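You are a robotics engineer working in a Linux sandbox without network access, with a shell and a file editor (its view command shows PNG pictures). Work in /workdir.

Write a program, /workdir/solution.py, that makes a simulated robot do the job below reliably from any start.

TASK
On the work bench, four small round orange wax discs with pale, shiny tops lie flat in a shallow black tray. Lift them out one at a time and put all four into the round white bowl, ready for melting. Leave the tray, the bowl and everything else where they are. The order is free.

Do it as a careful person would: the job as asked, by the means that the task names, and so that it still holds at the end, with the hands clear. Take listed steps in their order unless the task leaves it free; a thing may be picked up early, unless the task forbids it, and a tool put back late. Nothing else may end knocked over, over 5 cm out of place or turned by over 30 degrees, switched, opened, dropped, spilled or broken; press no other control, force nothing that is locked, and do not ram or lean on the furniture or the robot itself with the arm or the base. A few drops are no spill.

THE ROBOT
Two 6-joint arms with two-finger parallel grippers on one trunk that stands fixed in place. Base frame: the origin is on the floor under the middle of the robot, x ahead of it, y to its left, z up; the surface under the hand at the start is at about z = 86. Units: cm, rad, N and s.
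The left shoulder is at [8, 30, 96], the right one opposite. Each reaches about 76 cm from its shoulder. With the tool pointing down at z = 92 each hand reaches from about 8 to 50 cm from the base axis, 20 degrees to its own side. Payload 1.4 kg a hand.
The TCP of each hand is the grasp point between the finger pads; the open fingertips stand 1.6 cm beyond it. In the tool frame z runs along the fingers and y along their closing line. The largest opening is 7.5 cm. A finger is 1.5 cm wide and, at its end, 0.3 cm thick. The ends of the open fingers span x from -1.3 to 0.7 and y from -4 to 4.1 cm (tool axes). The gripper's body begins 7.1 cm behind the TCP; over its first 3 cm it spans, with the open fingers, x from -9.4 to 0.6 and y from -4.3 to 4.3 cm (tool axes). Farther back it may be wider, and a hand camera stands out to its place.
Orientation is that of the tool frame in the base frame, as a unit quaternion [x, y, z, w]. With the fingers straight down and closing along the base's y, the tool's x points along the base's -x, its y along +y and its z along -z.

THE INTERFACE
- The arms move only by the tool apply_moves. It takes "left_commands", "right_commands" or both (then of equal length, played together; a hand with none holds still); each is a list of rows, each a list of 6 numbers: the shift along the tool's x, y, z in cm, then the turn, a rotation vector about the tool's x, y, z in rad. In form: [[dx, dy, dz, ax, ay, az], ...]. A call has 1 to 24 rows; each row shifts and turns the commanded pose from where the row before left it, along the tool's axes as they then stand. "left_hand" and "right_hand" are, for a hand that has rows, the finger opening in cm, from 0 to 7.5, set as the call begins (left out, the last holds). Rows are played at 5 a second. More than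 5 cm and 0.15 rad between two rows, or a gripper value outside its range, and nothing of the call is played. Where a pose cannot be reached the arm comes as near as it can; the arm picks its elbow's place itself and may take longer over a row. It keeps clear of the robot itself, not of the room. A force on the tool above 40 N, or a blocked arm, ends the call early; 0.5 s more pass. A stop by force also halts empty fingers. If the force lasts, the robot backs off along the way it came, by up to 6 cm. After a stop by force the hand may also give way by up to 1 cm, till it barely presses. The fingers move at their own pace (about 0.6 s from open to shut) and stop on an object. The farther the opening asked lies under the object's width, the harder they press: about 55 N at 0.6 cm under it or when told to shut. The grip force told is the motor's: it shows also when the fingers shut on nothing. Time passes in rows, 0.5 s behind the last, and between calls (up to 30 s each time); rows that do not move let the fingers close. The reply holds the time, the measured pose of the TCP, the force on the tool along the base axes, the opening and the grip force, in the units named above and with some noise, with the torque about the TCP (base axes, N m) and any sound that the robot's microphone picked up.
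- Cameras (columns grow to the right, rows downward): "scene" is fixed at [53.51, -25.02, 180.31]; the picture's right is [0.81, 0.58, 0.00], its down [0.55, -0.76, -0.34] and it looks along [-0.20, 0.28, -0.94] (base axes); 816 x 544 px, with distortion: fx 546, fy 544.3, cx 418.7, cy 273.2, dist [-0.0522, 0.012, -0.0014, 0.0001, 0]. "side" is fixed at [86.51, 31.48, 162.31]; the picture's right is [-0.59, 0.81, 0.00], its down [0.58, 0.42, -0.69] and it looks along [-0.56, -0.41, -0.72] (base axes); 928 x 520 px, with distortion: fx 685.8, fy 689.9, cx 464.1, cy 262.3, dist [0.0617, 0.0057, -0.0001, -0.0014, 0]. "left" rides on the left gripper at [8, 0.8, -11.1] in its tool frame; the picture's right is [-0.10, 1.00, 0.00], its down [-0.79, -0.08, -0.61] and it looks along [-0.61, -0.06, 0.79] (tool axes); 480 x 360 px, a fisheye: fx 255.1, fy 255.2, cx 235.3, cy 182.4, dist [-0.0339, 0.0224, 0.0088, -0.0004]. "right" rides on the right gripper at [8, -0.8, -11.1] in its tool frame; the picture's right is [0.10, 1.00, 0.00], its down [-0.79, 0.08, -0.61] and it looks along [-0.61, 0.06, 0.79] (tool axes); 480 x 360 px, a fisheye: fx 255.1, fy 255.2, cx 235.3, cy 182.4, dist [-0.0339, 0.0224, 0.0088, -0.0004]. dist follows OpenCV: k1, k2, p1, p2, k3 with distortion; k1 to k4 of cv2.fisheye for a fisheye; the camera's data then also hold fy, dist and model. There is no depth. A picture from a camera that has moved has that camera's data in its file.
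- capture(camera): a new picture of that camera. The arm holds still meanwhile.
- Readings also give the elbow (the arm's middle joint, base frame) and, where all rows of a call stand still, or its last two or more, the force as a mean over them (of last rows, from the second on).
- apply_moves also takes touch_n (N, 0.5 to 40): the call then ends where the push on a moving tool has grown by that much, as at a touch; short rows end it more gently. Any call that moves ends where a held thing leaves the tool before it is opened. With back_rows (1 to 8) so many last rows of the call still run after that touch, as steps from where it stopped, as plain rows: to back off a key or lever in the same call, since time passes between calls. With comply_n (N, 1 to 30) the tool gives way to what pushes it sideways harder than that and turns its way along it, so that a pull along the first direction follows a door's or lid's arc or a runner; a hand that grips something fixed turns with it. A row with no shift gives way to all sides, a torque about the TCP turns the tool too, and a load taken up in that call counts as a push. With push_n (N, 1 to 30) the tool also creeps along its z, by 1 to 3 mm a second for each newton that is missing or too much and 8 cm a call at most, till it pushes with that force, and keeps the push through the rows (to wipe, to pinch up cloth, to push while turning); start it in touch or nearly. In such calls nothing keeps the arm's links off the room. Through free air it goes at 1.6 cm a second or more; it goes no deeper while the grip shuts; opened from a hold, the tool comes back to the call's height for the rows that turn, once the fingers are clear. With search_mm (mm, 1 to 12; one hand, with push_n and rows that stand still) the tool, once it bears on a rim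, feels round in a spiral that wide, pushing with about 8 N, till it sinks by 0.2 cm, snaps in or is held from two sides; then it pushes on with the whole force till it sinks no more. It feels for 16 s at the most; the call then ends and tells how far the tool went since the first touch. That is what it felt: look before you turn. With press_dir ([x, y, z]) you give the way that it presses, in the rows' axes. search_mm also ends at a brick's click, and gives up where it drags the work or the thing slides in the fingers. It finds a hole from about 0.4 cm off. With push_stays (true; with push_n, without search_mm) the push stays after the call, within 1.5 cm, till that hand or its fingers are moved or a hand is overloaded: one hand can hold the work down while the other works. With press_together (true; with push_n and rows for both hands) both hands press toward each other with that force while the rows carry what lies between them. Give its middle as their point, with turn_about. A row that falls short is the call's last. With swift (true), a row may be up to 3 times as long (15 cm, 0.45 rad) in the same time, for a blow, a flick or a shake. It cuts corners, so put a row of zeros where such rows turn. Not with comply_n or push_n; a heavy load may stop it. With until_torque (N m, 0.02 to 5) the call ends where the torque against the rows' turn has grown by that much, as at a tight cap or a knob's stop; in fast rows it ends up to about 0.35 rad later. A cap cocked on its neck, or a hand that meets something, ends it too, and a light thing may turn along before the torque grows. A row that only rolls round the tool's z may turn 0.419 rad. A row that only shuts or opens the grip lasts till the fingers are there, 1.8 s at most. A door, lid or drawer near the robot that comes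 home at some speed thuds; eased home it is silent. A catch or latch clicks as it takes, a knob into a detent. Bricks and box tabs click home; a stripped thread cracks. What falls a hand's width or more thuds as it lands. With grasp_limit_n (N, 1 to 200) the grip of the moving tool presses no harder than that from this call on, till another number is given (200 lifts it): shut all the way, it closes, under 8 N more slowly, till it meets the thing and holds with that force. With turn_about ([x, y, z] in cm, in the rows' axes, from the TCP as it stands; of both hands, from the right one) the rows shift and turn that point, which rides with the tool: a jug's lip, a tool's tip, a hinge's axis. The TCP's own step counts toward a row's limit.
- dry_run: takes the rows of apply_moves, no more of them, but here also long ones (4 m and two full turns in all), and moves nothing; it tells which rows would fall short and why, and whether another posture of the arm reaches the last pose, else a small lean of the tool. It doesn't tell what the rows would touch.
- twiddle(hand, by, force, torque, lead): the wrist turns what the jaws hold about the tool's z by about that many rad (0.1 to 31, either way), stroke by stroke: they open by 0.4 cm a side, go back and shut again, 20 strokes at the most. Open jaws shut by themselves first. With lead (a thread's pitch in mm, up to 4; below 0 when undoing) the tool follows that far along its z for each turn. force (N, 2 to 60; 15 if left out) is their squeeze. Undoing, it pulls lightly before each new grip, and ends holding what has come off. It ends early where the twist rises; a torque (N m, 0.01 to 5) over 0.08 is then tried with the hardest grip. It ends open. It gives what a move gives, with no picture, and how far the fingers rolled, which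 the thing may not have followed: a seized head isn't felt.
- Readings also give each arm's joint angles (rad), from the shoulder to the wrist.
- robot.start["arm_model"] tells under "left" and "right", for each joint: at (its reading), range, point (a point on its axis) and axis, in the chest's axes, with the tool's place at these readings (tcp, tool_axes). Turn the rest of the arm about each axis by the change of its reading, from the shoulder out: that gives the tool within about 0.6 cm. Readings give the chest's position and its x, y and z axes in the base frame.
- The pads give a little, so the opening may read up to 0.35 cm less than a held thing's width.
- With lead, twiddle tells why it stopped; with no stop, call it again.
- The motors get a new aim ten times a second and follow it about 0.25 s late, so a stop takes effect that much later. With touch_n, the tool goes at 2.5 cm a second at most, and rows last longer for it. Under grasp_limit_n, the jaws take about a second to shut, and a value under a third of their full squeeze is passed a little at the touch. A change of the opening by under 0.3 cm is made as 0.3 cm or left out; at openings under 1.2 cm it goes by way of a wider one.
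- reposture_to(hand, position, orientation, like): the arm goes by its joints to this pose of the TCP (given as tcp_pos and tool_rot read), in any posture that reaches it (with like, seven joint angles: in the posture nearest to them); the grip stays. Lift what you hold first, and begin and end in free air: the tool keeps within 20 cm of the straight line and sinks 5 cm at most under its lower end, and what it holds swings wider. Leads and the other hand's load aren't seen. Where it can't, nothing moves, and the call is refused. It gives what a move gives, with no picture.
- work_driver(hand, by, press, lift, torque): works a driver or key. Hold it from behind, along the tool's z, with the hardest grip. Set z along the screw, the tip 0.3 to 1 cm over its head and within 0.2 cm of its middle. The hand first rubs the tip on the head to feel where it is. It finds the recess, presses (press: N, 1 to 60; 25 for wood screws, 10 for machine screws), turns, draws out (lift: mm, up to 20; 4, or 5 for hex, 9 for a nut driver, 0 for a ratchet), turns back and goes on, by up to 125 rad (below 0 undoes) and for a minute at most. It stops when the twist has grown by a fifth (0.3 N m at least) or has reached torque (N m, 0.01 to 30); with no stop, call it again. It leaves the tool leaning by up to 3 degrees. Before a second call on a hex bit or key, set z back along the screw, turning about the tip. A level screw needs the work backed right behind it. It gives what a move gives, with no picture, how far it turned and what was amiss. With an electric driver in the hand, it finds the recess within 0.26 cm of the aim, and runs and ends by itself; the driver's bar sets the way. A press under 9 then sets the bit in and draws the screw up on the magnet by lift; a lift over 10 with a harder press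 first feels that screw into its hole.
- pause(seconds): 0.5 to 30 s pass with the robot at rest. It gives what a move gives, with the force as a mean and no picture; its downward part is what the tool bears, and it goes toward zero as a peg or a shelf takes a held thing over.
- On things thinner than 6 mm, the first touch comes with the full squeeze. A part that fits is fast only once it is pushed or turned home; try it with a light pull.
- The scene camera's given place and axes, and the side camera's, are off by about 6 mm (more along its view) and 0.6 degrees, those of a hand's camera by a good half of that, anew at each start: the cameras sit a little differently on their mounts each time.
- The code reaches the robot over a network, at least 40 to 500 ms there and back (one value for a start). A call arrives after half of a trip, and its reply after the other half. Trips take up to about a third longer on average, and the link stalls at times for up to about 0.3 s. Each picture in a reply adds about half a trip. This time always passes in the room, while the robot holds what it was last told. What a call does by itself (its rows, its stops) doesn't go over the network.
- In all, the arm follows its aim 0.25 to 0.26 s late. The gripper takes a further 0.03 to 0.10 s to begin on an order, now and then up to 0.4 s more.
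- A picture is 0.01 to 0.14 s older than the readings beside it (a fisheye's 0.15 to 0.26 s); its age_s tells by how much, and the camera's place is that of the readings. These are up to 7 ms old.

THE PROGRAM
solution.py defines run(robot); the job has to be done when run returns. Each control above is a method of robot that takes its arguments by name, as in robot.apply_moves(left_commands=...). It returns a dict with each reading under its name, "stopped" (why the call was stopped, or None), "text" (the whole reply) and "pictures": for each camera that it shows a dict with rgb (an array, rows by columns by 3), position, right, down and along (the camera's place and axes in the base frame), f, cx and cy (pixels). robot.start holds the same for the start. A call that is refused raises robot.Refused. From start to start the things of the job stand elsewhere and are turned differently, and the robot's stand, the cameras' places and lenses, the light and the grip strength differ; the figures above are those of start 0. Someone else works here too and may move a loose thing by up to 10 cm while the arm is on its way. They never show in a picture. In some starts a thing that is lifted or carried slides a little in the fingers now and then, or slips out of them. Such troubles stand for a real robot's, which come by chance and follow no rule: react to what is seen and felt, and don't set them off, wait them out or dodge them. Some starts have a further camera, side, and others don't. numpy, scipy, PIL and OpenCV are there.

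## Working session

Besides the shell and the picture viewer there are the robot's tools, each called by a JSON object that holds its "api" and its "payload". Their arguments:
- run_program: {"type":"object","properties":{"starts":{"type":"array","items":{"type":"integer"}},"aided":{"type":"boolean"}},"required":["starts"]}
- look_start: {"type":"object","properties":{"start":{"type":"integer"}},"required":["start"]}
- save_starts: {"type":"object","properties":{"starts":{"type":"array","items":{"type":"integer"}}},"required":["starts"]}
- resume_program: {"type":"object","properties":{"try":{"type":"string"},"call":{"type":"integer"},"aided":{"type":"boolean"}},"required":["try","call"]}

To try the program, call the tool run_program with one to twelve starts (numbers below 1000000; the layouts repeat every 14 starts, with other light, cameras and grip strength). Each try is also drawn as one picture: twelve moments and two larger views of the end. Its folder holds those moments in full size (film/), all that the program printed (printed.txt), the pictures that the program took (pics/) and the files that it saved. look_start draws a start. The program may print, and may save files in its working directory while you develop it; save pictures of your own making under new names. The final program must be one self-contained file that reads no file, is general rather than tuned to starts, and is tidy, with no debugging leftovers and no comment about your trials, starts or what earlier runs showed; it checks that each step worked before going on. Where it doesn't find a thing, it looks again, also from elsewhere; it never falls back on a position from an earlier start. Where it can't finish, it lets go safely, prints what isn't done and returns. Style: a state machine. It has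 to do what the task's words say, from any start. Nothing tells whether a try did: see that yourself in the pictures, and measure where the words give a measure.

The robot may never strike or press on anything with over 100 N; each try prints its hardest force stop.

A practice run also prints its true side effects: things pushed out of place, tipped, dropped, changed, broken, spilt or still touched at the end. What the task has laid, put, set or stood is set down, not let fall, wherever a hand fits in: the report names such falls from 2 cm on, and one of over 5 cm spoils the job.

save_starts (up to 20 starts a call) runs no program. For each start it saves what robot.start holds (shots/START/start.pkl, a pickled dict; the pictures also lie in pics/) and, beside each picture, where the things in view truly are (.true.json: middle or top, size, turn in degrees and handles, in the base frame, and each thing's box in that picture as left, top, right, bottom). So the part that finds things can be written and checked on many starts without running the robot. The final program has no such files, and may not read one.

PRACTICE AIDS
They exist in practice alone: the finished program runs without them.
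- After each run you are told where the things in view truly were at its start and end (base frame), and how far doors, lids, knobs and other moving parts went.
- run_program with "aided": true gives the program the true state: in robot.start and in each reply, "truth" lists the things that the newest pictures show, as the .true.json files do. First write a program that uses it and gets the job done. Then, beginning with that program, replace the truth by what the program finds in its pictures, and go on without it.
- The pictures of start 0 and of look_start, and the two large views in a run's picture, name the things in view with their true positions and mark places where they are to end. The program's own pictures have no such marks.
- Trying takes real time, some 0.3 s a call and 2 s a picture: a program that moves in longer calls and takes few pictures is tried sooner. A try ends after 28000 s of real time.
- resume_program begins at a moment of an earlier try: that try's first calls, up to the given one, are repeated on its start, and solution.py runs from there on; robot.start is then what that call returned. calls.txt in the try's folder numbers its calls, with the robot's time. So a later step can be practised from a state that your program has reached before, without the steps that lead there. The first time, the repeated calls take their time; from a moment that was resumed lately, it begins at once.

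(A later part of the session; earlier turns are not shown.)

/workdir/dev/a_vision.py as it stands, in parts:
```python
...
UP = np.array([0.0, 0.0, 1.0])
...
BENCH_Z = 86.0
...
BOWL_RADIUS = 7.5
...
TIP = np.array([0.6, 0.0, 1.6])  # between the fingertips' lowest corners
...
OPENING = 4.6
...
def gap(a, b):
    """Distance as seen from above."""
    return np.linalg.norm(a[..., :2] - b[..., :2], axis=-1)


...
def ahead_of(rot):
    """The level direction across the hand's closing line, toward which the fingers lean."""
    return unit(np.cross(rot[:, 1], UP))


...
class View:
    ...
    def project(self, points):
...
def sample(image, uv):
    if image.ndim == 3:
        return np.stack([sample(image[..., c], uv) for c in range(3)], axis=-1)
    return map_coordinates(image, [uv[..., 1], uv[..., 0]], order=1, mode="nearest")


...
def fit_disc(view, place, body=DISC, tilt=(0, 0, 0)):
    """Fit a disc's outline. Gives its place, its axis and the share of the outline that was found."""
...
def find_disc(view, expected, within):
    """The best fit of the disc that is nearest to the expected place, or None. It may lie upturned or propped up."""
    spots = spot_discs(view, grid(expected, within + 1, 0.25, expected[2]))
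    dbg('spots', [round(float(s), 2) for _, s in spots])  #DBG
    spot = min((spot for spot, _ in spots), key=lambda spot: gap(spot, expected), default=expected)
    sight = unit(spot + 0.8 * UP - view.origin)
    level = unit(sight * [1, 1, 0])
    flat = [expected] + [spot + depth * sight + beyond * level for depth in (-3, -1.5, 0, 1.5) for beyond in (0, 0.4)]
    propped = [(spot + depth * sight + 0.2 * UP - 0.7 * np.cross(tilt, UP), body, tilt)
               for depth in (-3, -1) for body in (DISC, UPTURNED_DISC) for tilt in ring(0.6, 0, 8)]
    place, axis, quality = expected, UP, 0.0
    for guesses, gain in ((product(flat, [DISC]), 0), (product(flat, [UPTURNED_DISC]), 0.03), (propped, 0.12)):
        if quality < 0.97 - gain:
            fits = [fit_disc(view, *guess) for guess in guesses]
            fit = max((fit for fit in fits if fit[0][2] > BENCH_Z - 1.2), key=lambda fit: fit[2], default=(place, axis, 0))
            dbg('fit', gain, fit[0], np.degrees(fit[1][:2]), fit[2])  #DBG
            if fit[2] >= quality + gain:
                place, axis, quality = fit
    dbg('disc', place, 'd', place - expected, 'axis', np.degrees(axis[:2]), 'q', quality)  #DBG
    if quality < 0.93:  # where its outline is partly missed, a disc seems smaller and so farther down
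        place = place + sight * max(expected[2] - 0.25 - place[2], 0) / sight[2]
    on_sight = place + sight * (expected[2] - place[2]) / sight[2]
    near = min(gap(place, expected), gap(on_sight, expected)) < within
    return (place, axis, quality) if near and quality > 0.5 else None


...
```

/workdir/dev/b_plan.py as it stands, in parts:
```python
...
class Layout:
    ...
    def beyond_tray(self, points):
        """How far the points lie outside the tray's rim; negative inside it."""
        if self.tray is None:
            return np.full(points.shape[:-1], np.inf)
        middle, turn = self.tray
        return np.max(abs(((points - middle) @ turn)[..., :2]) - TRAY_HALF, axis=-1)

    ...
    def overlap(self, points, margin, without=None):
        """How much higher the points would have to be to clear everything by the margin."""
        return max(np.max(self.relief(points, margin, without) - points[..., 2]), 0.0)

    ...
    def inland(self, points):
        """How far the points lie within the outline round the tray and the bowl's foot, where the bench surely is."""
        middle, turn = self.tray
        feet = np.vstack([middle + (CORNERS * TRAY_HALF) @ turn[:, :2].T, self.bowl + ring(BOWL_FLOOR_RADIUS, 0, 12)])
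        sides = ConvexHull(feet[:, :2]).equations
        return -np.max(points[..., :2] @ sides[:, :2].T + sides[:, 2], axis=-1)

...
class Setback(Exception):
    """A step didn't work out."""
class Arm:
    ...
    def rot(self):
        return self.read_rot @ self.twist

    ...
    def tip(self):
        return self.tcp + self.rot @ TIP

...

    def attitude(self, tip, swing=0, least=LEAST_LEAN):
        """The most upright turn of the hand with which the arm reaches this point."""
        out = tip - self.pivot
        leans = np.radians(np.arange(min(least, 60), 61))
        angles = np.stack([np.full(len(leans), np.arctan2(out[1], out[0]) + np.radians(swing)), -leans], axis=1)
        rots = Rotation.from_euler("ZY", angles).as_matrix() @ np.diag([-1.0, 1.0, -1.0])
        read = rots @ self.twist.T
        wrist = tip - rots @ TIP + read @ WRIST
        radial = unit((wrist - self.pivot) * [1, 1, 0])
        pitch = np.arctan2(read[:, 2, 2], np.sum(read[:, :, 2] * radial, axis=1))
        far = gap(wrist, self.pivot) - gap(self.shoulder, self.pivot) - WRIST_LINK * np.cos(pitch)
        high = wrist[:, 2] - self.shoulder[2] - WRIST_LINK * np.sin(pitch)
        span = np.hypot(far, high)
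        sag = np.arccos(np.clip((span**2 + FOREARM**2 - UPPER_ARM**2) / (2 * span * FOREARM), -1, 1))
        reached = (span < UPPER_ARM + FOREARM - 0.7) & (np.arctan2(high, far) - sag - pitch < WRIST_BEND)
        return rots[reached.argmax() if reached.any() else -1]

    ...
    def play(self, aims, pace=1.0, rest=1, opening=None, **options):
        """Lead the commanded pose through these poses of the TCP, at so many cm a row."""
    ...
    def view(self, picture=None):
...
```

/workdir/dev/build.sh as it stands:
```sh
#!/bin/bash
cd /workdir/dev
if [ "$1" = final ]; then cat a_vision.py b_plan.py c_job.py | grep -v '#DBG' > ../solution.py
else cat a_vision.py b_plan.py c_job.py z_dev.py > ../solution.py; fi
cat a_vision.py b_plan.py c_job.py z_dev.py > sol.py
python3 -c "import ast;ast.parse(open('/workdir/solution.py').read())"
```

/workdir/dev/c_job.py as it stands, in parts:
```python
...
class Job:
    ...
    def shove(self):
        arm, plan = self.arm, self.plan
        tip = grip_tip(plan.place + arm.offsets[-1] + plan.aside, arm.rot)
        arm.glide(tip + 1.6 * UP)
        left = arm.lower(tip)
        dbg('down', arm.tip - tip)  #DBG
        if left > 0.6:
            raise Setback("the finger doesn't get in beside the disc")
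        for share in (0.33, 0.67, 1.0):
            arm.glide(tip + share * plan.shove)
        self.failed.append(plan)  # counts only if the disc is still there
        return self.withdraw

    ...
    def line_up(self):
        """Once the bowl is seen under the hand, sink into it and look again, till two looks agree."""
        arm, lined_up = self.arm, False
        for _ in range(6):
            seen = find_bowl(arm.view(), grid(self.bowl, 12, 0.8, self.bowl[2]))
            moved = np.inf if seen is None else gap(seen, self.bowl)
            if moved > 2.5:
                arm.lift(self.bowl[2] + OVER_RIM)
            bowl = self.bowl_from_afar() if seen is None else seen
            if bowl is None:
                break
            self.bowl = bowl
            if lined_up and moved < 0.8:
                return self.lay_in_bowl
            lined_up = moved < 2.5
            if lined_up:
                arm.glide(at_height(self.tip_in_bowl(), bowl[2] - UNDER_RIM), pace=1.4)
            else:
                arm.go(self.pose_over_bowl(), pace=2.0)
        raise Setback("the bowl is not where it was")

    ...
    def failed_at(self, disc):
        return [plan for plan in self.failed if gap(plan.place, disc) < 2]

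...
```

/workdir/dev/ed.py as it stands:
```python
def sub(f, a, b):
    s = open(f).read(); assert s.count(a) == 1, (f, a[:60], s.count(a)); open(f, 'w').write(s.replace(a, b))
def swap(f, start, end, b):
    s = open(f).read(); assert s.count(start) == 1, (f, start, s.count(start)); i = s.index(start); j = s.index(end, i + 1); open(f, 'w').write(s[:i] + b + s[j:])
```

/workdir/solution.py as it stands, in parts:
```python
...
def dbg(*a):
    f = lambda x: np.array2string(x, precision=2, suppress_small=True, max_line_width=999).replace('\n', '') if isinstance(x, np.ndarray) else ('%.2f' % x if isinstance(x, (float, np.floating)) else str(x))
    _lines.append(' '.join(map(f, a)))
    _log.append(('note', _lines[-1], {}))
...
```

{"api": "run_program", "payload": {"starts": [12,0,3], "aided": true}}

```text
start 12: the program ran to its end; ended at 637 s after 375 calls; force stops 0; side effects: none; picture: runs/025_start12/film.png
truly, at the start (base frame, cm): wax disc middle [55.0, -17.2, 87.2], turned 90.0 degrees; washing bowl middle [55.5, 21.0, 89.1], turned 155.0 degrees; wax disc middle [55.0, -7.2, 87.2], turned 90.0 degrees; wax disc middle [61.0, -17.2, 87.2], turned 90.0 degrees; wax disc middle [61.0, -7.2, 87.2], turned 90.0 degrees; makeup tray middle [58.0, -12.2, 87.0], turned 90.0 degrees; cleaning cloth middle [55.7, 53.2, 86.3], its own corners [[65.0, 46.6, 86.3], [62.2, 62.1, 86.3], [46.7, 59.6, 86.3], [49.5, 44.1, 86.4]], 100% lying open; tablet drawer middle [62.5, -38.6, 72.8], slid to 0.0 (shut 0.0, open 33.0); comb middle [74.0, 26.8, 86.2], turned -94.0 degrees; dental drawer middle [62.5, 8.5, 72.8], slid to 0.0 (shut 0.0, open 33.0); pill crusher middle [77.0, -35.5, 88.1], turned 0.0 degrees; battery drawer middle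 [62.5, 56.2, 72.8], slid to 0.0 (shut 0.0, open 33.0); pill crusher lever middle [77.0, -31.7, 95.6], turned to -75.0 degrees (shut -75.0, open 0.0); tablet middle [74.2, -47.3, 86.7], turned -90.0 degrees; saline bottle middle [78.0, -19.0, 91.4], turned -90.0 degrees; tablet middle [74.2, -50.5, 86.7], turned -90.0 degrees
truly, at the end (base frame, cm): wax disc middle [54.8, 18.7, 87.2], turned 123.0 degrees; washing bowl middle [55.5, 21.0, 89.1], turned 155.0 degrees; wax disc middle [57.7, 21.0, 87.2], turned 89.0 degrees; wax disc middle [54.6, 18.7, 88.8], turned 114.0 degrees; wax disc middle [53.3, 22.2, 87.2], turned 134.0 degrees; cleaning cloth middle [55.7, 53.2, 86.3], its own corners [[65.0, 46.6, 86.3], [62.2, 62.1, 86.3], [46.7, 59.6, 86.3], [49.5, 44.1, 86.4]], 100% lying open; second monday morning lid middle [51.1, -74.6, 88.1], turned to -0.0 degrees (shut 0.0, open 115.0); makeup tray middle [57.0, -11.2, 87.0], turned 87.0 degrees; tablet drawer middle [62.5, -38.6, 72.8], slid to 0.0 (shut 0.0, open 33.0); second tuesday morning lid middle [51.3, -77.4, 88.1], turned to -0.0 degrees (shut 0.0, open 115.0); folded glasses middle [60.0, 71.0, 88.1], turned -100.0 degrees
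truly, parts that move: tablet drawer slides from 0 (shut) to 330 (open) mm: 0 at the start, 0 to 0 on the way, 0 at the end; dental drawer slides from 0 (shut) to 330 (open) mm: 0 at the start, 0 to 0 on the way, 0 at the end; battery drawer slides from 0 (shut) to 330 (open) mm: 0 at the start, 0 to 0 on the way, 0 at the end; pill crusher lever turns from -75 (shut) to 0 (open) degrees: -75 at the start, -75 to -75 on the way, -75 at the end; second monday morning lid turns from 0 (shut) to 115 (open) degrees: -0 at the start, -0 to -0 on the way, -0 at the end; second tuesday morning lid turns from 0 (shut) to 115 (open) degrees: -0 at the start, -0 to -0 on the way, -0 at the end; battery tester slider slides from 0 (shut) to 14 (open) mm: -0 at the start, -0 to -0 on the way, -0 at the end
Done: all discs are in the bowl.
attempts 10

start 0: the program ran to its end; ended at 737 s after 415 calls; force stops 0; side effects: none; picture: runs/025_start0/film.png
truly, at the start (base frame, cm): wax disc middle [50.0, -22.2, 87.2], turned 90.0 degrees; washing bowl middle [47.1, 11.2, 89.1], turned -47.0 degrees; wax disc middle [50.0, -12.2, 87.2], turned 90.0 degrees; wax disc middle [56.0, -22.2, 87.2], turned 90.0 degrees; wax disc middle [56.0, -12.2, 87.2], turned 90.0 degrees; makeup tray middle [53.0, -17.2, 87.0], turned 90.0 degrees; cleaning cloth middle [50.7, 48.2, 86.3], its own corners [[60.0, 41.6, 86.3], [57.2, 57.1, 86.3], [41.7, 54.6, 86.3], [44.5, 39.1, 86.4]], 100% lying open; tablet drawer middle [57.5, -43.6, 72.8], slid to 0.0 (shut 0.0, open 33.0); comb middle [69.0, 21.8, 86.2], turned -94.0 degrees; battery drawer middle [57.5, 51.2, 72.8], slid to 0.0 (shut 0.0, open 33.0); pill crusher lever middle [72.0, -36.7, 95.6], turned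 to -75.0 degrees (shut -75.0, open 0.0); pill crusher middle [72.0, -40.5, 88.1], turned 0.0 degrees; saline bottle middle [73.0, -24.0, 91.4], turned -90.0 degrees; water jug middle [72.0, 40.8, 92.3], turned 90.0 degrees; saline bottle cap middle [73.0, -24.0, 96.3], turned -90.0 degrees; dental drawer middle [57.5, 3.5, 72.8], slid to 0.0 (shut 0.0, open 33.0)
truly, at the end (base frame, cm): wax disc middle [48.1, 13.5, 87.2], turned 152.0 degrees; washing bowl middle [47.1, 11.2, 89.1], turned -47.0 degrees; wax disc middle [49.0, 9.8, 87.2], turned 72.0 degrees; wax disc middle [45.1, 9.6, 88.1], turned 114.0 degrees; wax disc middle [44.7, 12.0, 87.2], turned 66.0 degrees; cleaning cloth middle [50.7, 48.2, 86.3], its own corners [[60.0, 41.6, 86.3], [57.2, 57.1, 86.3], [41.7, 54.6, 86.3], [44.5, 39.1, 86.4]], 100% lying open; makeup tray middle [54.2, -16.8, 87.0], turned 88.0 degrees; folded glasses middle [55.0, 66.0, 88.1], turned -100.0 degrees; tablet drawer middle [57.5, -43.6, 72.8], slid to 0.0 (shut 0.0, open 33.0); pill crusher lever middle [72.0, -36.7, 95.6], turned to -75.0 degrees (shut -75.0, open 0.0); water jug middle [72.0, 40.8, 92.3], turned 90.0 degrees; pill crusher middle [72.0, -40.5, 88.1], turned 0.0 degrees; comb middle [69.0, 21.8, 86.2], turned -94.0 degrees; second monday morning lid middle [46.1, -79.6, 88.1], turned to -0.0 degrees (shut 0.0, open 115.0)
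truly, parts that move: tablet drawer slides from 0 (shut) to 330 (open) mm: 0 at the start, 0 to 0 on the way, 0 at the end; battery drawer slides from 0 (shut) to 330 (open) mm: 0 at the start, 0 to 0 on the way, 0 at the end; pill crusher lever turns from -75 (shut) to 0 (open) degrees: -75 at the start, -75 to -75 on the way, -75 at the end; dental drawer slides from 0 (shut) to 330 (open) mm: 0 at the start, 0 to 0 on the way, 0 at the end; battery tester slider slides from 0 (shut) to 14 (open) mm: -0 at the start, -0 to -0 on the way, -0 at the end; second monday morning lid turns from 0 (shut) to 115 (open) degrees: -0 at the start, -0 to -0 on the way, -0 at the end
Setback in relay: stopped in row 7 (right hand): the held thing left the tool; the commanded pose is now the measured one
Setback in grip: no sure grip
Done: all discs are in the bowl.
attempts 12

start 3: the program ran to its end; ended at 621 s after 338 calls; force stops 0; side effects: none; picture: runs/025_start3/film.png
truly, at the start (base frame, cm): wax disc middle [46.3, -17.0, 87.2], turned 90.0 degrees; washing bowl middle [47.2, 24.0, 89.1], turned -177.0 degrees; wax disc middle [46.3, -7.0, 87.2], turned 90.0 degrees; wax disc middle [52.3, -17.0, 87.2], turned 90.0 degrees; wax disc middle [52.3, -7.0, 87.2], turned 90.0 degrees; makeup tray middle [49.3, -12.0, 87.0], turned 90.0 degrees; cleaning cloth middle [50.7, 48.2, 86.3], its own corners [[60.0, 41.6, 86.3], [57.2, 57.1, 86.3], [41.7, 54.6, 86.3], [44.5, 39.1, 86.4]], 100% lying open; tablet drawer middle [57.5, -43.6, 72.8], slid to 0.0 (shut 0.0, open 33.0); pill crusher lever middle [72.0, -36.7, 95.6], turned to -75.0 degrees (shut -75.0, open 0.0); pill crusher middle [72.0, -40.5, 88.1], turned 0.0 degrees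; saline bottle middle [73.0, -24.0, 91.4], turned -90.0 degrees; saline bottle cap middle [73.0, -24.0, 96.3], turned -90.0 degrees; battery tester slider middle [69.0, -11.5, 88.9], slid to -0.0 (shut 0.0, open 1.4); comb middle [65.3, 27.0, 86.2], turned -94.0 degrees; battery tester middle [67.3, -8.0, 87.5], turned -90.0 degrees; tablet middle [69.2, -52.3, 86.7], turned -90.0 degrees
truly, at the end (base frame, cm): wax disc middle [44.9, 24.8, 87.2], turned 150.0 degrees; washing bowl middle [47.2, 24.0, 89.1], turned -177.0 degrees; wax disc middle [49.4, 23.6, 87.2], turned -99.0 degrees; wax disc middle [47.0, 26.7, 87.9], turned 83.0 degrees; wax disc middle [46.8, 21.6, 87.2], turned 127.0 degrees; cleaning cloth middle [50.7, 48.2, 86.3], its own corners [[60.0, 41.6, 86.3], [57.2, 57.1, 86.3], [41.7, 54.6, 86.3], [44.5, 39.1, 86.4]], 100% lying open; makeup tray middle [49.9, -12.9, 87.0], turned 90.0 degrees; folded glasses middle [55.0, 66.0, 88.1], turned -100.0 degrees; tablet drawer middle [57.5, -43.6, 72.8], slid to 0.0 (shut 0.0, open 33.0); water jug middle [68.3, 46.0, 92.3], turned 90.0 degrees; comb middle [65.3, 27.0, 86.2], turned -94.0 degrees; battery drawer middle [57.5, 51.2, 72.8], slid to 0.0 (shut 0.0, open 33.0); pill crusher lever middle [72.0, -36.7, 95.6], turned to -75.0 degrees (shut -75.0, open 0.0); pill crusher middle [72.0, -40.5, 88.1], turned 0.0 degrees; tablet middle [69.2, -55.5, 86.7], turned -90.0 degrees; second monday morning lid middle [46.1, -79.6, 88.1], turned to -0.0 degrees (shut 0.0, open 115.0)
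truly, parts that move: tablet drawer slides from 0 (shut) to 330 (open) mm: 0 at the start, 0 to 0 on the way, 0 at the end; pill crusher lever turns from -75 (shut) to 0 (open) degrees: -75 at the start, -75 to -75 on the way, -75 at the end; battery tester slider slides from 0 (shut) to 14 (open) mm: -0 at the start, -0 to -0 on the way, -0 at the end; battery drawer slides from 0 (shut) to 330 (open) mm: 0 at the start, 0 to 0 on the way, 0 at the end; dental drawer slides from 0 (shut) to 330 (open) mm: 0 at the start, 0 to 0 on the way, 0 at the end; second monday morning lid turns from 0 (shut) to 115 (open) degrees: -0 at the start, -0 to -0 on the way, -0 at the end
Setback in carry: stopped in row 11 (left hand): the held thing left the tool; the commanded pose is now the measured one
Done: all discs are in the bowl.
attempts 8
```

```bash
cd /workdir/dev && python3 - <<'E'
import glob,re,numpy as np
for f in sorted(glob.glob('../runs/0[12]*/trace.txt')):
    prev=None; st=[]; 
    for i,l in enumerate(open(f)):
        if l.startswith('STATE'): st.append(l.split()[1])
        m=re.search(r'wash\[([^\]]*)\]',l)
        if m:
            p=np.array(m.group(1).split(','),float)
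            if prev is not None and np.linalg.norm((p-prev)[:2])>0.7: print(f[8:-10],i,prev,(p-prev).round(1),st)
            prev=p; st=st[-1:]
E
```

```text
011_start12 73 [55.5 21.  89.1] [4.5 7.9 0. ] ['survey', 'choose', 'approach']
011_start8 73 [53.6 19.6 89.1] [-5.1 -8.   0. ] ['survey', 'choose', 'approach']
012_start14 777 [47.1 11.3 89.1] [0.5 2.3 0. ] ['carry', 'withdraw', 'survey', 'choose', 'approach', 'grip', 'withdraw', 'survey', 'choose', 'approach', 'grip', 'withdraw', 'survey', 'choose', 'approach', 'grip', 'withdraw', 'survey', 'choose', 'approach', 'shove', 'withdraw', 'survey', 'choose', 'approach', 'grip', 'withdraw', 'survey', 'choose', 'approach', 'grip', 'carry', 'withdraw', 'survey', 'choose', 'approach', 'grip', 'carry', 'line_up', 'lay_in_bowl', 'withdraw', 'survey', 'choose', 'approach', 'grip', 'carry']
012_start22 670 [53.6 19.7 89.1] [0.3 0.8 0. ] ['approach']
012_start24 236 [44.4 31.3 89.3] [ 1.1  4.4 -0.2] ['approach', 'shove', 'withdraw', 'survey', 'choose', 'approach', 'grip', 'carry']
012_start26 69 [55.5 21.  89.1] [5.2 1.3 0. ] ['survey', 'choose', 'approach']
012_start26 236 [60.7 22.4 89.1] [-0.2 -1.9  2.2] ['approach']
012_start26 250 [60.5 20.5 91.3] [0.5 0.7 0. ] ['approach', 'shove', 'withdraw', 'survey']
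017_start19 400 [50.2 22.7 89.1] [-0.7  2.7  0. ] ['approach', 'shove', 'withdraw', 'survey']
022_start49 86 [48.9 22.8 89.1] [5.1 1.7 0. ] ['survey', 'choose', 'approach']
```

```bash
cd /workdir/dev && python3 - <<'E'
from ed import *
sub('c_job.py','''        for _ in range(6):
            seen =''','''        for _ in range(6):
            arm.check_hold()
            seen =''')
sub('c_job.py','''        dbg('down', arm.tip - tip)  #DBG
        if arm.tip[2] > self.bowl[2] - 1.5:''','''        dbg('down', arm.tip - tip)  #DBG
        arm.check_hold()
        if arm.tip[2] > self.bowl[2] - 1.5:''')
sub('c_job.py','''        dbg('down', arm.tip - tip)  #DBG
        return left < 1.0''','''        dbg('down', arm.tip - tip)  #DBG
        arm.check_hold()
        return left < 1.0''')
sub('b_plan.py','''    def attitude(self''','''    def check_hold(self):
        if not self.holding:
            raise Setback("the disc has slipped out")

    def attitude(self''')
E
./build.sh final; awk 'length>120{print FILENAME":"FNR": "length": "$0}' ../solution.py; python3 -m pyflakes ../solution.py 2>&1 | head; python3 - <<'E'
import re,ast
s=open('/workdir/solution.py').read()
names=set(re.findall(r'^(?:def|class) (\w+)',s,re.M))|set(re.findall(r'^    def (\w+)',s,re.M))|set(re.findall(r'\b[A-Z][A-Z_]{2,}\b',s))|set(re.findall(r'self\.(\w+)',s))
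print([n for n in names if len(re.findall(r'\b'+n+r'\b',s))<2]); print(len(s.split('\n')))
E
```

```text
../solution.py:307: 123:             fit = max((fit for fit in fits if fit[0][2] > BENCH_Z - 1.2), key=lambda fit: fit[2], default=(place, axis, 0))
../solution.py:377: 126:         inside, around = (sample(view.black, view.project(places[:, None] + (rim + d * outward) @ turn)) for d in (-0.6, 1.4))
../solution.py:472: 122:         known = (self.beyond_tray(points) < 1.5) | (gap(points, self.bowl) < BOWL_RADIUS + 3) | (self.inland(points) < -1)
../solution.py:481: 123: Plan = namedtuple("Plan", "cost arm place swing lean aside shove relay", defaults=(0, LEAST_LEAN, np.zeros(3), None, None))
../solution.py:499: 123:     cost = sum(weight * layout.overlap(hand, margin + slack, disc) for margin, weight in ((0.05, 25), (0.25, 8), (0.5, 3)))
../solution.py:526: 121:     """The best way for the arm to move the disc into the open with one finger: behind it, or at the bowl also on top."""
../solution.py:542: 121:             aside = height * UP - distance * way - side * OPENING / 2 * rot[:, 1] + 0.4 * (distance <= 0) * ahead_of(rot)
../solution.py:688: 122:         self.play([(tcp + tip - rot @ TIP - self.tcp, aim_rot @ self.read_rot.T @ rot @ self.twist.T)], pace=pace, rest=2)
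../solution.py:966: 138:         alike = [other for other in self.failed_at(plan.place) if other.arm is plan.arm and (other.shove is None) == (plan.shove is None)]
python3.13: No module named pyflakes
['TCP']
1010
```

```bash
cd /workdir/dev && python3 - <<'E'
from ed import *
sub('a_vision.py','''            fits = [fit_disc(view, *guess) for guess in guesses]
            fit = max((fit for fit in fits if fit[0][2] > BENCH_Z - 1.2), key=lambda fit: fit[2], default=(place, axis, 0))
''','''            fits = (fit_disc(view, *guess) for guess in guesses)
            fits = [fit for fit in fits if fit[0][2] > BENCH_Z - 1.2]
            fit = max(fits, key=lambda fit: fit[2], default=(place, axis, 0))
''')
sub('a_vision.py','''        inside, around = (sample(view.black, view.project(places[:, None] + (rim + d * outward) @ turn)) for d in (-0.6, 1.4))
        score = np.clip(inside - around, -0.2, 0.7).mean(axis=1)
''','''        inside, around = (view.project(places[:, None] + (rim + d * outward) @ turn) for d in (-0.6, 1.4))
        score = np.clip(sample(view.black, inside) - sample(view.black, around), -0.2, 0.7).mean(axis=1)
''')
sub('b_plan.py','''        known = (self.beyond_tray(points) < 1.5) | (gap(points, self.bowl) < BOWL_RADIUS + 3) | (self.inland(points) < -1)
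        return np.all(wooden | known | np.any([gap(points, disc) < 3 for disc in self.outside], axis=0))
''','''        known = [self.beyond_tray(points) < 1.5, gap(points, self.bowl) < BOWL_RADIUS + 3]
        known += [gap(points, disc) < 3 for disc in self.outside]
        return np.all(wooden | np.any(known, axis=0) | (self.inland(points) < -1))
''')
sub('b_plan.py','''shove relay", defaults''','''shove relay",
                  defaults''')
sub('b_plan.py','''    cost = sum(weight * layout.overlap(hand, margin + slack, disc) for margin, weight in ((0.05, 25), (0.25, 8), (0.5, 3)))
''','''    weights = {0.05: 25, 0.25: 8, 0.5: 3}  # by margin
    cost = sum(weight * layout.overlap(hand, margin + slack, disc) for margin, weight in weights.items())
''')
sub('b_plan.py','move the disc into the open with one finger: behind it, or at the bowl also on top.','move the disc into the open with a finger behind it or, at the bowl, on top.')
sub('b_plan.py','''            aside = height * UP - distance * way - side * OPENING / 2 * rot[:, 1] + 0.4 * (distance <= 0) * ahead_of(rot)
''','''            finger = height * UP - distance * way + 0.4 * (distance <= 0) * ahead_of(rot)
            aside = finger - side * OPENING / 2 * rot[:, 1]
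''')
sub('b_plan.py','''        self.play([(tcp + tip - rot @ TIP - self.tcp, aim_rot @ self.read_rot.T @ rot @ self.twist.T)], pace=pace, rest=2)
''','''        aim = tcp + tip - rot @ TIP - self.tcp, aim_rot @ self.read_rot.T @ rot @ self.twist.T
        self.play([aim], pace=pace, rest=2)
''')
sub('c_job.py','''        alike = [other for other in self.failed_at(plan.place) if other.arm is plan.arm and (other.shove is None) == (plan.shove is None)]
''','''        alike = [other for other in self.failed_at(plan.place)
                 if other.arm is plan.arm and (other.shove is None) == (plan.shove is None)]
''')
E
./build.sh final; awk 'length>120{print FILENAME":"FNR": "length": "$0}' ../solution.py; grep -n "dbg\|DBG\|truth\|open(" ../solution.py; sed -n '/^class Job/,/^    def relay/p' ../solution.py | head -60; ./build.sh
```

```text
class Job:
    """A state machine: each state is a method that returns the next one."""

    def __init__(self, robot):
        self.robot = robot
        self.arms = [Arm(robot, side) for side in ("left", "right")]
        self.cameras = [name for name in ("scene", "side") if name in robot.start["pictures"]]
        self.attempts = self.in_bowl = 0
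        self.failed = []  # plans that came to nothing
        self.layout = self.plan = None
        self.relayed = None  # where a disc has just been set down for the other arm
        self.arm = self.arms[0]  # the one at work
        self.bowl = None  # where that arm finds the bowl
        self.load = None  # points of the held disc's foot, from the tip, in tool axes
        self.grip_lean = 0.0

    def run(self):
        state, mishaps = self.prepare, 0
        while state:
            try:
                state = state()
            except (Setback, self.robot.Refused, ValueError) as setback:  # ValueError: a fit broke down
                print(f"Setback in {state.__name__}: {setback}")
                mishaps += 1
                if self.plan and self.load is None:
                    self.failed.append(self.plan)
                if mishaps > 2 * MOST_ATTEMPTS:
                    state = self.report
                elif self.load is not None and self.arm.holding and state != self.put_back:
                    state = self.put_back
                else:
                    state = self.withdraw

    # States

    def prepare(self):
        """See where the fingers are in the hand cameras."""
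        for arm in self.arms:
            arm.view(self.robot.start["pictures"][arm.side])
        return self.withdraw

    def survey(self):
        """Count the discs; look from further places till one is found outside the bowl or all are inside."""
        bowl, tray = None, self.layout and self.layout.tray
        for view in chain(self.views(), self.views()):
            layout = Layout(view, bowl, tray)
            bowl = layout.bowl
            self.in_bowl = min(max(self.in_bowl, len(layout.inside)), max(DISC_COUNT - len(layout.outside), 0))
            if layout.outside and layout.tray:
                self.layout = layout
                return self.choose if self.attempts < MOST_ATTEMPTS else self.report
            if layout.inside and self.in_bowl == DISC_COUNT:
                break
        return self.report

    def choose(self):
        """Settle which disc comes next: the nearest to the arm at the bowl, unless it has given trouble."""
        placer, helper = sorted(self.arms, key=lambda arm: gap(arm.pivot, self.layout.bowl))
        discs = sorted(self.layout.outside, key=lambda disc: gap(disc, placer.pivot) + 4 * len(self.failed_at(disc)))
        for disc in discs:
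```

{"api": "run_program", "payload": {"starts": [54], "aided": true}}

```text
start 54: the program ran to its end; ended at 314 s after 197 calls; force stops 0; side effects: none; picture: runs/026_start54/film.png
truly, at the start (base frame, cm): wax disc middle [55.0, -17.2, 87.2], turned 90.0 degrees; washing bowl middle [55.5, 21.0, 89.1], turned 155.0 degrees; wax disc middle [55.0, -7.2, 87.2], turned 90.0 degrees; wax disc middle [61.0, -17.2, 87.2], turned 90.0 degrees; wax disc middle [61.0, -7.2, 87.2], turned 90.0 degrees; makeup tray middle [58.0, -12.2, 87.0], turned 90.0 degrees; cleaning cloth middle [55.7, 53.2, 86.3], its own corners [[65.0, 46.6, 86.3], [62.2, 62.1, 86.3], [46.7, 59.6, 86.3], [49.5, 44.1, 86.4]], 100% lying open; tablet drawer middle [62.5, -38.6, 72.8], slid to 0.0 (shut 0.0, open 33.0); comb middle [74.0, 26.8, 86.2], turned -94.0 degrees; dental drawer middle [62.5, 8.5, 72.8], slid to 0.0 (shut 0.0, open 33.0); pill crusher middle [77.0, -35.5, 88.1], turned 0.0 degrees; pill crusher lever middle [77.0, -31.7, 95.6], turned to -75.0 degrees (shut -75.0, open 0.0); battery drawer middle [62.5, 56.2, 72.8], slid to 0.0 (shut 0.0, open 33.0); tablet middle [74.2, -47.3, 86.7], turned -90.0 degrees; saline bottle middle [78.0, -19.0, 91.4], turned -90.0 degrees; tablet middle [74.2, -50.5, 86.7], turned -90.0 degrees
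truly, at the end (base frame, cm): wax disc middle [54.7, 18.6, 87.2], turned 116.0 degrees; washing bowl middle [55.5, 21.0, 89.1], turned 155.0 degrees; wax disc middle [57.8, 21.0, 87.2], turned 120.0 degrees; wax disc middle [55.4, 23.4, 88.1], turned 129.0 degrees; wax disc middle [53.3, 22.2, 87.2], turned 122.0 degrees; cleaning cloth middle [55.7, 53.2, 86.3], its own corners [[65.0, 46.6, 86.3], [62.2, 62.1, 86.3], [46.7, 59.6, 86.3], [49.5, 44.1, 86.4]], 100% lying open; makeup tray middle [58.6, -12.9, 87.0], turned 89.0 degrees; tablet drawer middle [62.5, -38.6, 72.8], slid to 0.0 (shut 0.0, open 33.0); second monday morning lid middle [51.1, -74.6, 88.1], turned to -0.0 degrees (shut 0.0, open 115.0); folded glasses middle [60.0, 71.0, 88.1], turned -100.0 degrees; second tuesday morning lid middle [51.3, -77.4, 88.1], turned to -0.0 degrees (shut 0.0, open 115.0); battery drawer middle [62.5, 56.2, 72.8], slid to 0.0 (shut 0.0, open 33.0)
truly, parts that move: tablet drawer slides from 0 (shut) to 330 (open) mm: 0 at the start, 0 to 0 on the way, 0 at the end; dental drawer slides from 0 (shut) to 330 (open) mm: 0 at the start, 0 to 0 on the way, 0 at the end; pill crusher lever turns from -75 (shut) to 0 (open) degrees: -75 at the start, -75 to -75 on the way, -75 at the end; battery drawer slides from 0 (shut) to 330 (open) mm: 0 at the start, 0 to 0 on the way, 0 at the end; battery tester slider slides from 0 (shut) to 14 (open) mm: -0 at the start, -0 to -0 on the way, -0 at the end; second monday morning lid turns from 0 (shut) to 115 (open) degrees: -0 at the start, -0 to -0 on the way, -0 at the end; second tuesday morning lid turns from 0 (shut) to 115 (open) degrees: -0 at the start, -0 to -0 on the way, -0 at the end
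Done: all discs are in the bowl.
attempts 8
```

{"api": "run_program", "payload": {"starts": [55,56,57,58,59,60,61,62,63,64,65,66], "aided": true}}

```text
start 55: the program ran to its end; ended at 229 s after 131 calls; force stops 0; side effects: none; picture: runs/027_start55/film.png
truly, at the start (base frame, cm): wax disc middle [41.0, -12.0, 87.2], turned 90.0 degrees; washing bowl middle [45.5, 21.3, 89.1], turned -82.0 degrees; wax disc middle [41.0, -2.0, 87.2], turned 90.0 degrees; wax disc middle [47.0, -12.0, 87.2], turned 90.0 degrees; wax disc middle [47.0, -2.0, 87.2], turned 90.0 degrees; tablet drawer middle [52.5, -38.6, 72.8], slid to 0.0 (shut 0.0, open 33.0); makeup tray middle [44.0, -7.0, 87.0], turned 90.0 degrees; pill crusher middle [67.0, -35.5, 88.1], turned 0.0 degrees; cleaning cloth middle [45.7, 53.2, 86.3], its own corners [[55.0, 46.6, 86.3], [52.2, 62.1, 86.3], [36.7, 59.6, 86.3], [39.5, 44.1, 86.4]], 100% lying open; pill crusher lever middle [67.0, -31.7, 95.6], turned to -75.0 degrees (shut -75.0, open 0.0); comb middle [60.0, 32.0, 86.2], turned -94.0 degrees; tablet middle [64.2, -47.3, 86.7], turned -90.0 degrees; saline bottle middle [68.0, -19.0, 91.4], turned -90.0 degrees; saline bottle cap middle [68.0, -19.0, 96.3], turned -90.0 degrees; tablet middle [64.2, -50.5, 86.7], turned -90.0 degrees; tablet middle [67.8, -47.3, 86.7], turned -90.0 degrees
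truly, at the end (base frame, cm): wax disc middle [46.1, 23.7, 87.2], turned 137.0 degrees; washing bowl middle [45.5, 21.3, 89.1], turned -82.0 degrees; wax disc middle [47.7, 20.3, 87.2], turned 119.0 degrees; wax disc middle [45.6, 19.1, 88.1], turned 128.0 degrees; wax disc middle [43.0, 21.5, 87.2], turned 117.0 degrees; cleaning cloth middle [45.7, 53.2, 86.3], its own corners [[55.0, 46.6, 86.3], [52.2, 62.1, 86.3], [36.7, 59.6, 86.3], [39.5, 44.1, 86.4]], 100% lying open; comb middle [60.0, 32.0, 86.2], turned -94.0 degrees; tablet drawer middle [52.5, -38.6, 72.8], slid to 0.0 (shut 0.0, open 33.0); water jug middle [63.0, 51.0, 92.3], turned 90.0 degrees; tablet middle [64.2, -47.3, 86.7], turned -90.0 degrees; makeup tray middle [44.1, -7.1, 87.0], turned 89.0 degrees; folded glasses middle [50.0, 71.0, 88.1], turned -100.0 degrees; pill crusher lever middle [67.0, -31.7, 95.6], turned to -75.0 degrees (shut -75.0, open 0.0); battery drawer middle [52.5, 56.2, 72.8], slid to 0.0 (shut 0.0, open 33.0); second monday morning lid middle [41.1, -74.6, 88.1], turned to -0.0 degrees (shut 0.0, open 115.0); pill crusher middle [67.0, -35.5, 88.1], turned 0.0 degrees
truly, parts that move: tablet drawer slides from 0 (shut) to 330 (open) mm: 0 at the start, 0 to 0 on the way, 0 at the end; pill crusher lever turns from -75 (shut) to 0 (open) degrees: -75 at the start, -75 to -75 on the way, -75 at the end; battery drawer slides from 0 (shut) to 330 (open) mm: 0 at the start, 0 to 0 on the way, 0 at the end; battery tester slider slides from 0 (shut) to 14 (open) mm: -0 at the start, -0 to -0 on the way, -0 at the end; dental drawer slides from 0 (shut) to 330 (open) mm: 0 at the start, 0 to 0 on the way, 0 at the end; second monday morning lid turns from 0 (shut) to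 115 (open) degrees: -0 at the start, -0 to -0 on the way, -0 at the end
Done: all discs are in the bowl.
attempts 5

start 56: the program ran to its end; ended at 374 s after 202 calls; force stops 0; side effects: none; picture: runs/027_start56/film.png
truly, at the start (base frame, cm): wax disc middle [50.0, -22.2, 87.2], turned 90.0 degrees; washing bowl middle [47.1, 11.2, 89.1], turned -47.0 degrees; wax disc middle [50.0, -12.2, 87.2], turned 90.0 degrees; wax disc middle [56.0, -22.2, 87.2], turned 90.0 degrees; wax disc middle [56.0, -12.2, 87.2], turned 90.0 degrees; makeup tray middle [53.0, -17.2, 87.0], turned 90.0 degrees; cleaning cloth middle [50.7, 48.2, 86.3], its own corners [[60.0, 41.6, 86.3], [57.2, 57.1, 86.3], [41.7, 54.6, 86.3], [44.5, 39.1, 86.4]], 100% lying open; tablet drawer middle [57.5, -43.6, 72.8], slid to 0.0 (shut 0.0, open 33.0); comb middle [69.0, 21.8, 86.2], turned -94.0 degrees; battery drawer middle [57.5, 51.2, 72.8], slid to 0.0 (shut 0.0, open 33.0); pill crusher lever middle [72.0, -36.7, 95.6], turned to -75.0 degrees (shut -75.0, open 0.0); pill crusher middle [72.0, -40.5, 88.1], turned 0.0 degrees; saline bottle middle [73.0, -24.0, 91.4], turned -90.0 degrees; water jug middle [72.0, 40.8, 92.3], turned 90.0 degrees; saline bottle cap middle [73.0, -24.0, 96.3], turned -90.0 degrees; battery tester middle [71.0, -13.2, 87.5], turned -90.0 degrees
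truly, at the end (base frame, cm): wax disc middle [45.5, 9.3, 87.2], turned 117.0 degrees; washing bowl middle [47.1, 11.2, 89.1], turned -47.0 degrees; wax disc middle [49.2, 10.2, 87.2], turned 112.0 degrees; wax disc middle [45.3, 9.8, 88.8], turned 120.0 degrees; wax disc middle [45.4, 13.1, 87.2], turned 115.0 degrees; cleaning cloth middle [50.7, 48.2, 86.3], its own corners [[60.0, 41.6, 86.3], [57.2, 57.1, 86.3], [41.7, 54.6, 86.3], [44.5, 39.1, 86.4]], 100% lying open; makeup tray middle [54.2, -17.5, 87.0], turned 88.0 degrees; folded glasses middle [55.0, 66.0, 88.1], turned -100.0 degrees; tablet drawer middle [57.5, -43.6, 72.8], slid to 0.0 (shut 0.0, open 33.0); battery drawer middle [57.5, 51.2, 72.8], slid to 0.0 (shut 0.0, open 33.0); pill crusher lever middle [72.0, -36.7, 95.6], turned to -75.0 degrees (shut -75.0, open 0.0); water jug middle [72.0, 40.8, 92.3], turned 90.0 degrees; tablet middle [69.2, -52.3, 86.7], turned -90.0 degrees; pill crusher middle [72.0, -40.5, 88.1], turned 0.0 degrees; tablet middle [69.2, -55.5, 86.7], turned -90.0 degrees; second monday morning lid middle [46.1, -79.6, 88.1], turned to -0.0 degrees (shut 0.0, open 115.0)
truly, parts that move: tablet drawer slides from 0 (shut) to 330 (open) mm: 0 at the start, 0 to 0 on the way, 0 at the end; battery drawer slides from 0 (shut) to 330 (open) mm: 0 at the start, 0 to 0 on the way, 0 at the end; pill crusher lever turns from -75 (shut) to 0 (open) degrees: -75 at the start, -75 to -75 on the way, -75 at the end; battery tester slider slides from 0 (shut) to 14 (open) mm: -0 at the start, -0 to -0 on the way, -0 at the end; second monday morning lid turns from 0 (shut) to 115 (open) degrees: -0 at the start, -0 to -0 on the way, -0 at the end; dental drawer slides from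 0 (shut) to 330 (open) mm: 0 at the start, 0 to 0 on the way, 0 at the end
Done: all discs are in the bowl.
attempts 8

start 57: the program ran to its end; ended at 341 s after 199 calls; force stops 0; side effects: none; picture: runs/027_start57/film.png
truly, at the start (base frame, cm): wax disc middle [50.0, -19.6, 87.2], turned 90.0 degrees; washing bowl middle [46.6, 15.7, 89.1], turned -121.0 degrees; wax disc middle [50.0, -9.6, 87.2], turned 90.0 degrees; wax disc middle [56.0, -19.6, 87.2], turned 90.0 degrees; wax disc middle [56.0, -9.6, 87.2], turned 90.0 degrees; makeup tray middle [53.0, -14.6, 87.0], turned 90.0 degrees; tablet drawer middle [57.5, -38.6, 72.8], slid to 0.0 (shut 0.0, open 33.0); cleaning cloth middle [50.7, 53.2, 86.3], its own corners [[60.0, 46.6, 86.3], [57.2, 62.1, 86.3], [41.7, 59.6, 86.3], [44.5, 44.1, 86.4]], 100% lying open; comb middle [69.0, 24.4, 86.2], turned -94.0 degrees; dental drawer middle [57.5, 8.5, 72.8], slid to 0.0 (shut 0.0, open 33.0); pill crusher middle [72.0, -35.5, 88.1], turned 0.0 degrees; pill crusher lever middle [72.0, -31.7, 95.6], turned to -75.0 degrees (shut -75.0, open 0.0); tablet middle [69.2, -47.3, 86.7], turned -90.0 degrees; water jug middle [72.0, 43.4, 92.3], turned 90.0 degrees; saline bottle middle [73.0, -19.0, 91.4], turned -90.0 degrees; battery drawer middle [57.5, 56.2, 72.8], slid to 0.0 (shut 0.0, open 33.0)
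truly, at the end (base frame, cm): wax disc middle [47.0, 18.2, 87.9], turned 130.0 degrees; washing bowl middle [46.6, 15.7, 89.1], turned -121.0 degrees; wax disc middle [48.5, 14.8, 87.2], turned 115.0 degrees; wax disc middle [44.9, 14.3, 88.0], turned 132.0 degrees; wax disc middle [44.5, 16.7, 87.2], turned 117.0 degrees; cleaning cloth middle [50.7, 53.2, 86.3], its own corners [[60.0, 46.6, 86.3], [57.2, 62.1, 86.3], [41.7, 59.6, 86.3], [44.5, 44.1, 86.4]], 100% lying open; makeup tray middle [53.3, -14.9, 87.0], turned 90.0 degrees; tablet drawer middle [57.5, -38.6, 72.8], slid to 0.0 (shut 0.0, open 33.0); second monday morning lid middle [46.1, -74.6, 88.1], turned to -0.0 degrees (shut 0.0, open 115.0); battery drawer middle [57.5, 56.2, 72.8], slid to 0.0 (shut 0.0, open 33.0); tablet middle [69.2, -47.3, 86.7], turned -90.0 degrees; second tuesday morning lid middle [46.3, -77.4, 88.1], turned to -0.0 degrees (shut 0.0, open 115.0); water jug middle [72.0, 43.4, 92.3], turned 90.0 degrees; tablet middle [69.2, -50.5, 86.7], turned -90.0 degrees; pill crusher lever middle [72.0, -31.7, 95.6], turned to -75.0 degrees (shut -75.0, open 0.0); tablet middle [69.2, -53.7, 86.7], turned -90.0 degrees
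truly, parts that move: tablet drawer slides from 0 (shut) to 330 (open) mm: 0 at the start, 0 to 0 on the way, 0 at the end; dental drawer slides from 0 (shut) to 330 (open) mm: 0 at the start, 0 to 0 on the way, 0 at the end; pill crusher lever turns from -75 (shut) to 0 (open) degrees: -75 at the start, -75 to -75 on the way, -75 at the end; battery drawer slides from 0 (shut) to 330 (open) mm: 0 at the start, 0 to 0 on the way, 0 at the end; battery tester slider slides from 0 (shut) to 14 (open) mm: -0 at the start, -0 to -0 on the way, -0 at the end; second monday morning lid turns from 0 (shut) to 115 (open) degrees: -0 at the start, -0 to -0 on the way, -0 at the end; second tuesday morning lid turns from 0 (shut) to 115 (open) degrees: -0 at the start, -0 to -0 on the way, -0 at the end
Done: all discs are in the bowl.
attempts 8

start 58: the program ran to its end; ended at 1144 s after 503 calls; force stops 0; side effects: none; picture: runs/027_start58/film.png
truly, at the start (base frame, cm): wax disc middle [55.0, -22.7, 87.2], turned 90.0 degrees; washing bowl middle [52.5, 18.8, 89.1], turned -169.0 degrees; wax disc middle [55.0, -12.7, 87.2], turned 90.0 degrees; wax disc middle [61.0, -22.7, 87.2], turned 90.0 degrees; wax disc middle [61.0, -12.7, 87.2], turned 90.0 degrees; makeup tray middle [58.0, -17.7, 87.0], turned 90.0 degrees; cleaning cloth middle [55.7, 48.2, 86.3], its own corners [[65.0, 41.6, 86.3], [62.2, 57.1, 86.3], [46.7, 54.6, 86.3], [49.5, 39.1, 86.4]], 100% lying open; tablet drawer middle [62.5, -43.6, 72.8], slid to 0.0 (shut 0.0, open 33.0); battery drawer middle [62.5, 51.2, 72.8], slid to 0.0 (shut 0.0, open 33.0); comb middle [74.0, 21.3, 86.2], turned -94.0 degrees; dental drawer middle [62.5, 3.5, 72.8], slid to 0.0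 (shut 0.0, open 33.0); pill crusher lever middle [77.0, -36.7, 95.6], turned to -75.0 degrees (shut -75.0, open 0.0); pill crusher middle [77.0, -40.5, 88.1], turned 0.0 degrees; saline bottle middle [78.0, -24.0, 91.4], turned -90.0 degrees; water jug middle [77.0, 40.3, 92.3], turned 90.0 degrees; saline bottle cap middle [78.0, -24.0, 96.3], turned -90.0 degrees
truly, at the end (base frame, cm): wax disc middle [50.8, 9.8, 87.2], turned 110.0 degrees; washing bowl middle [52.3, 8.5, 89.1], turned -173.0 degrees; wax disc middle [51.7, 2.0, 86.8], turned 81.0 degrees; wax disc middle [50.5, 7.2, 88.0], turned 119.0 degrees; wax disc middle [54.2, 7.7, 87.2], turned 111.0 degrees; cleaning cloth middle [55.7, 48.2, 86.3], its own corners [[65.0, 41.6, 86.3], [62.2, 57.1, 86.3], [46.7, 54.6, 86.3], [49.5, 39.1, 86.4]], 100% lying open; makeup tray middle [58.5, -18.6, 87.0], turned 90.0 degrees; tablet drawer middle [62.5, -43.6, 72.8], slid to 0.0 (shut 0.0, open 33.0); battery drawer middle [62.5, 51.2, 72.8], slid to 0.0 (shut 0.0, open 33.0)
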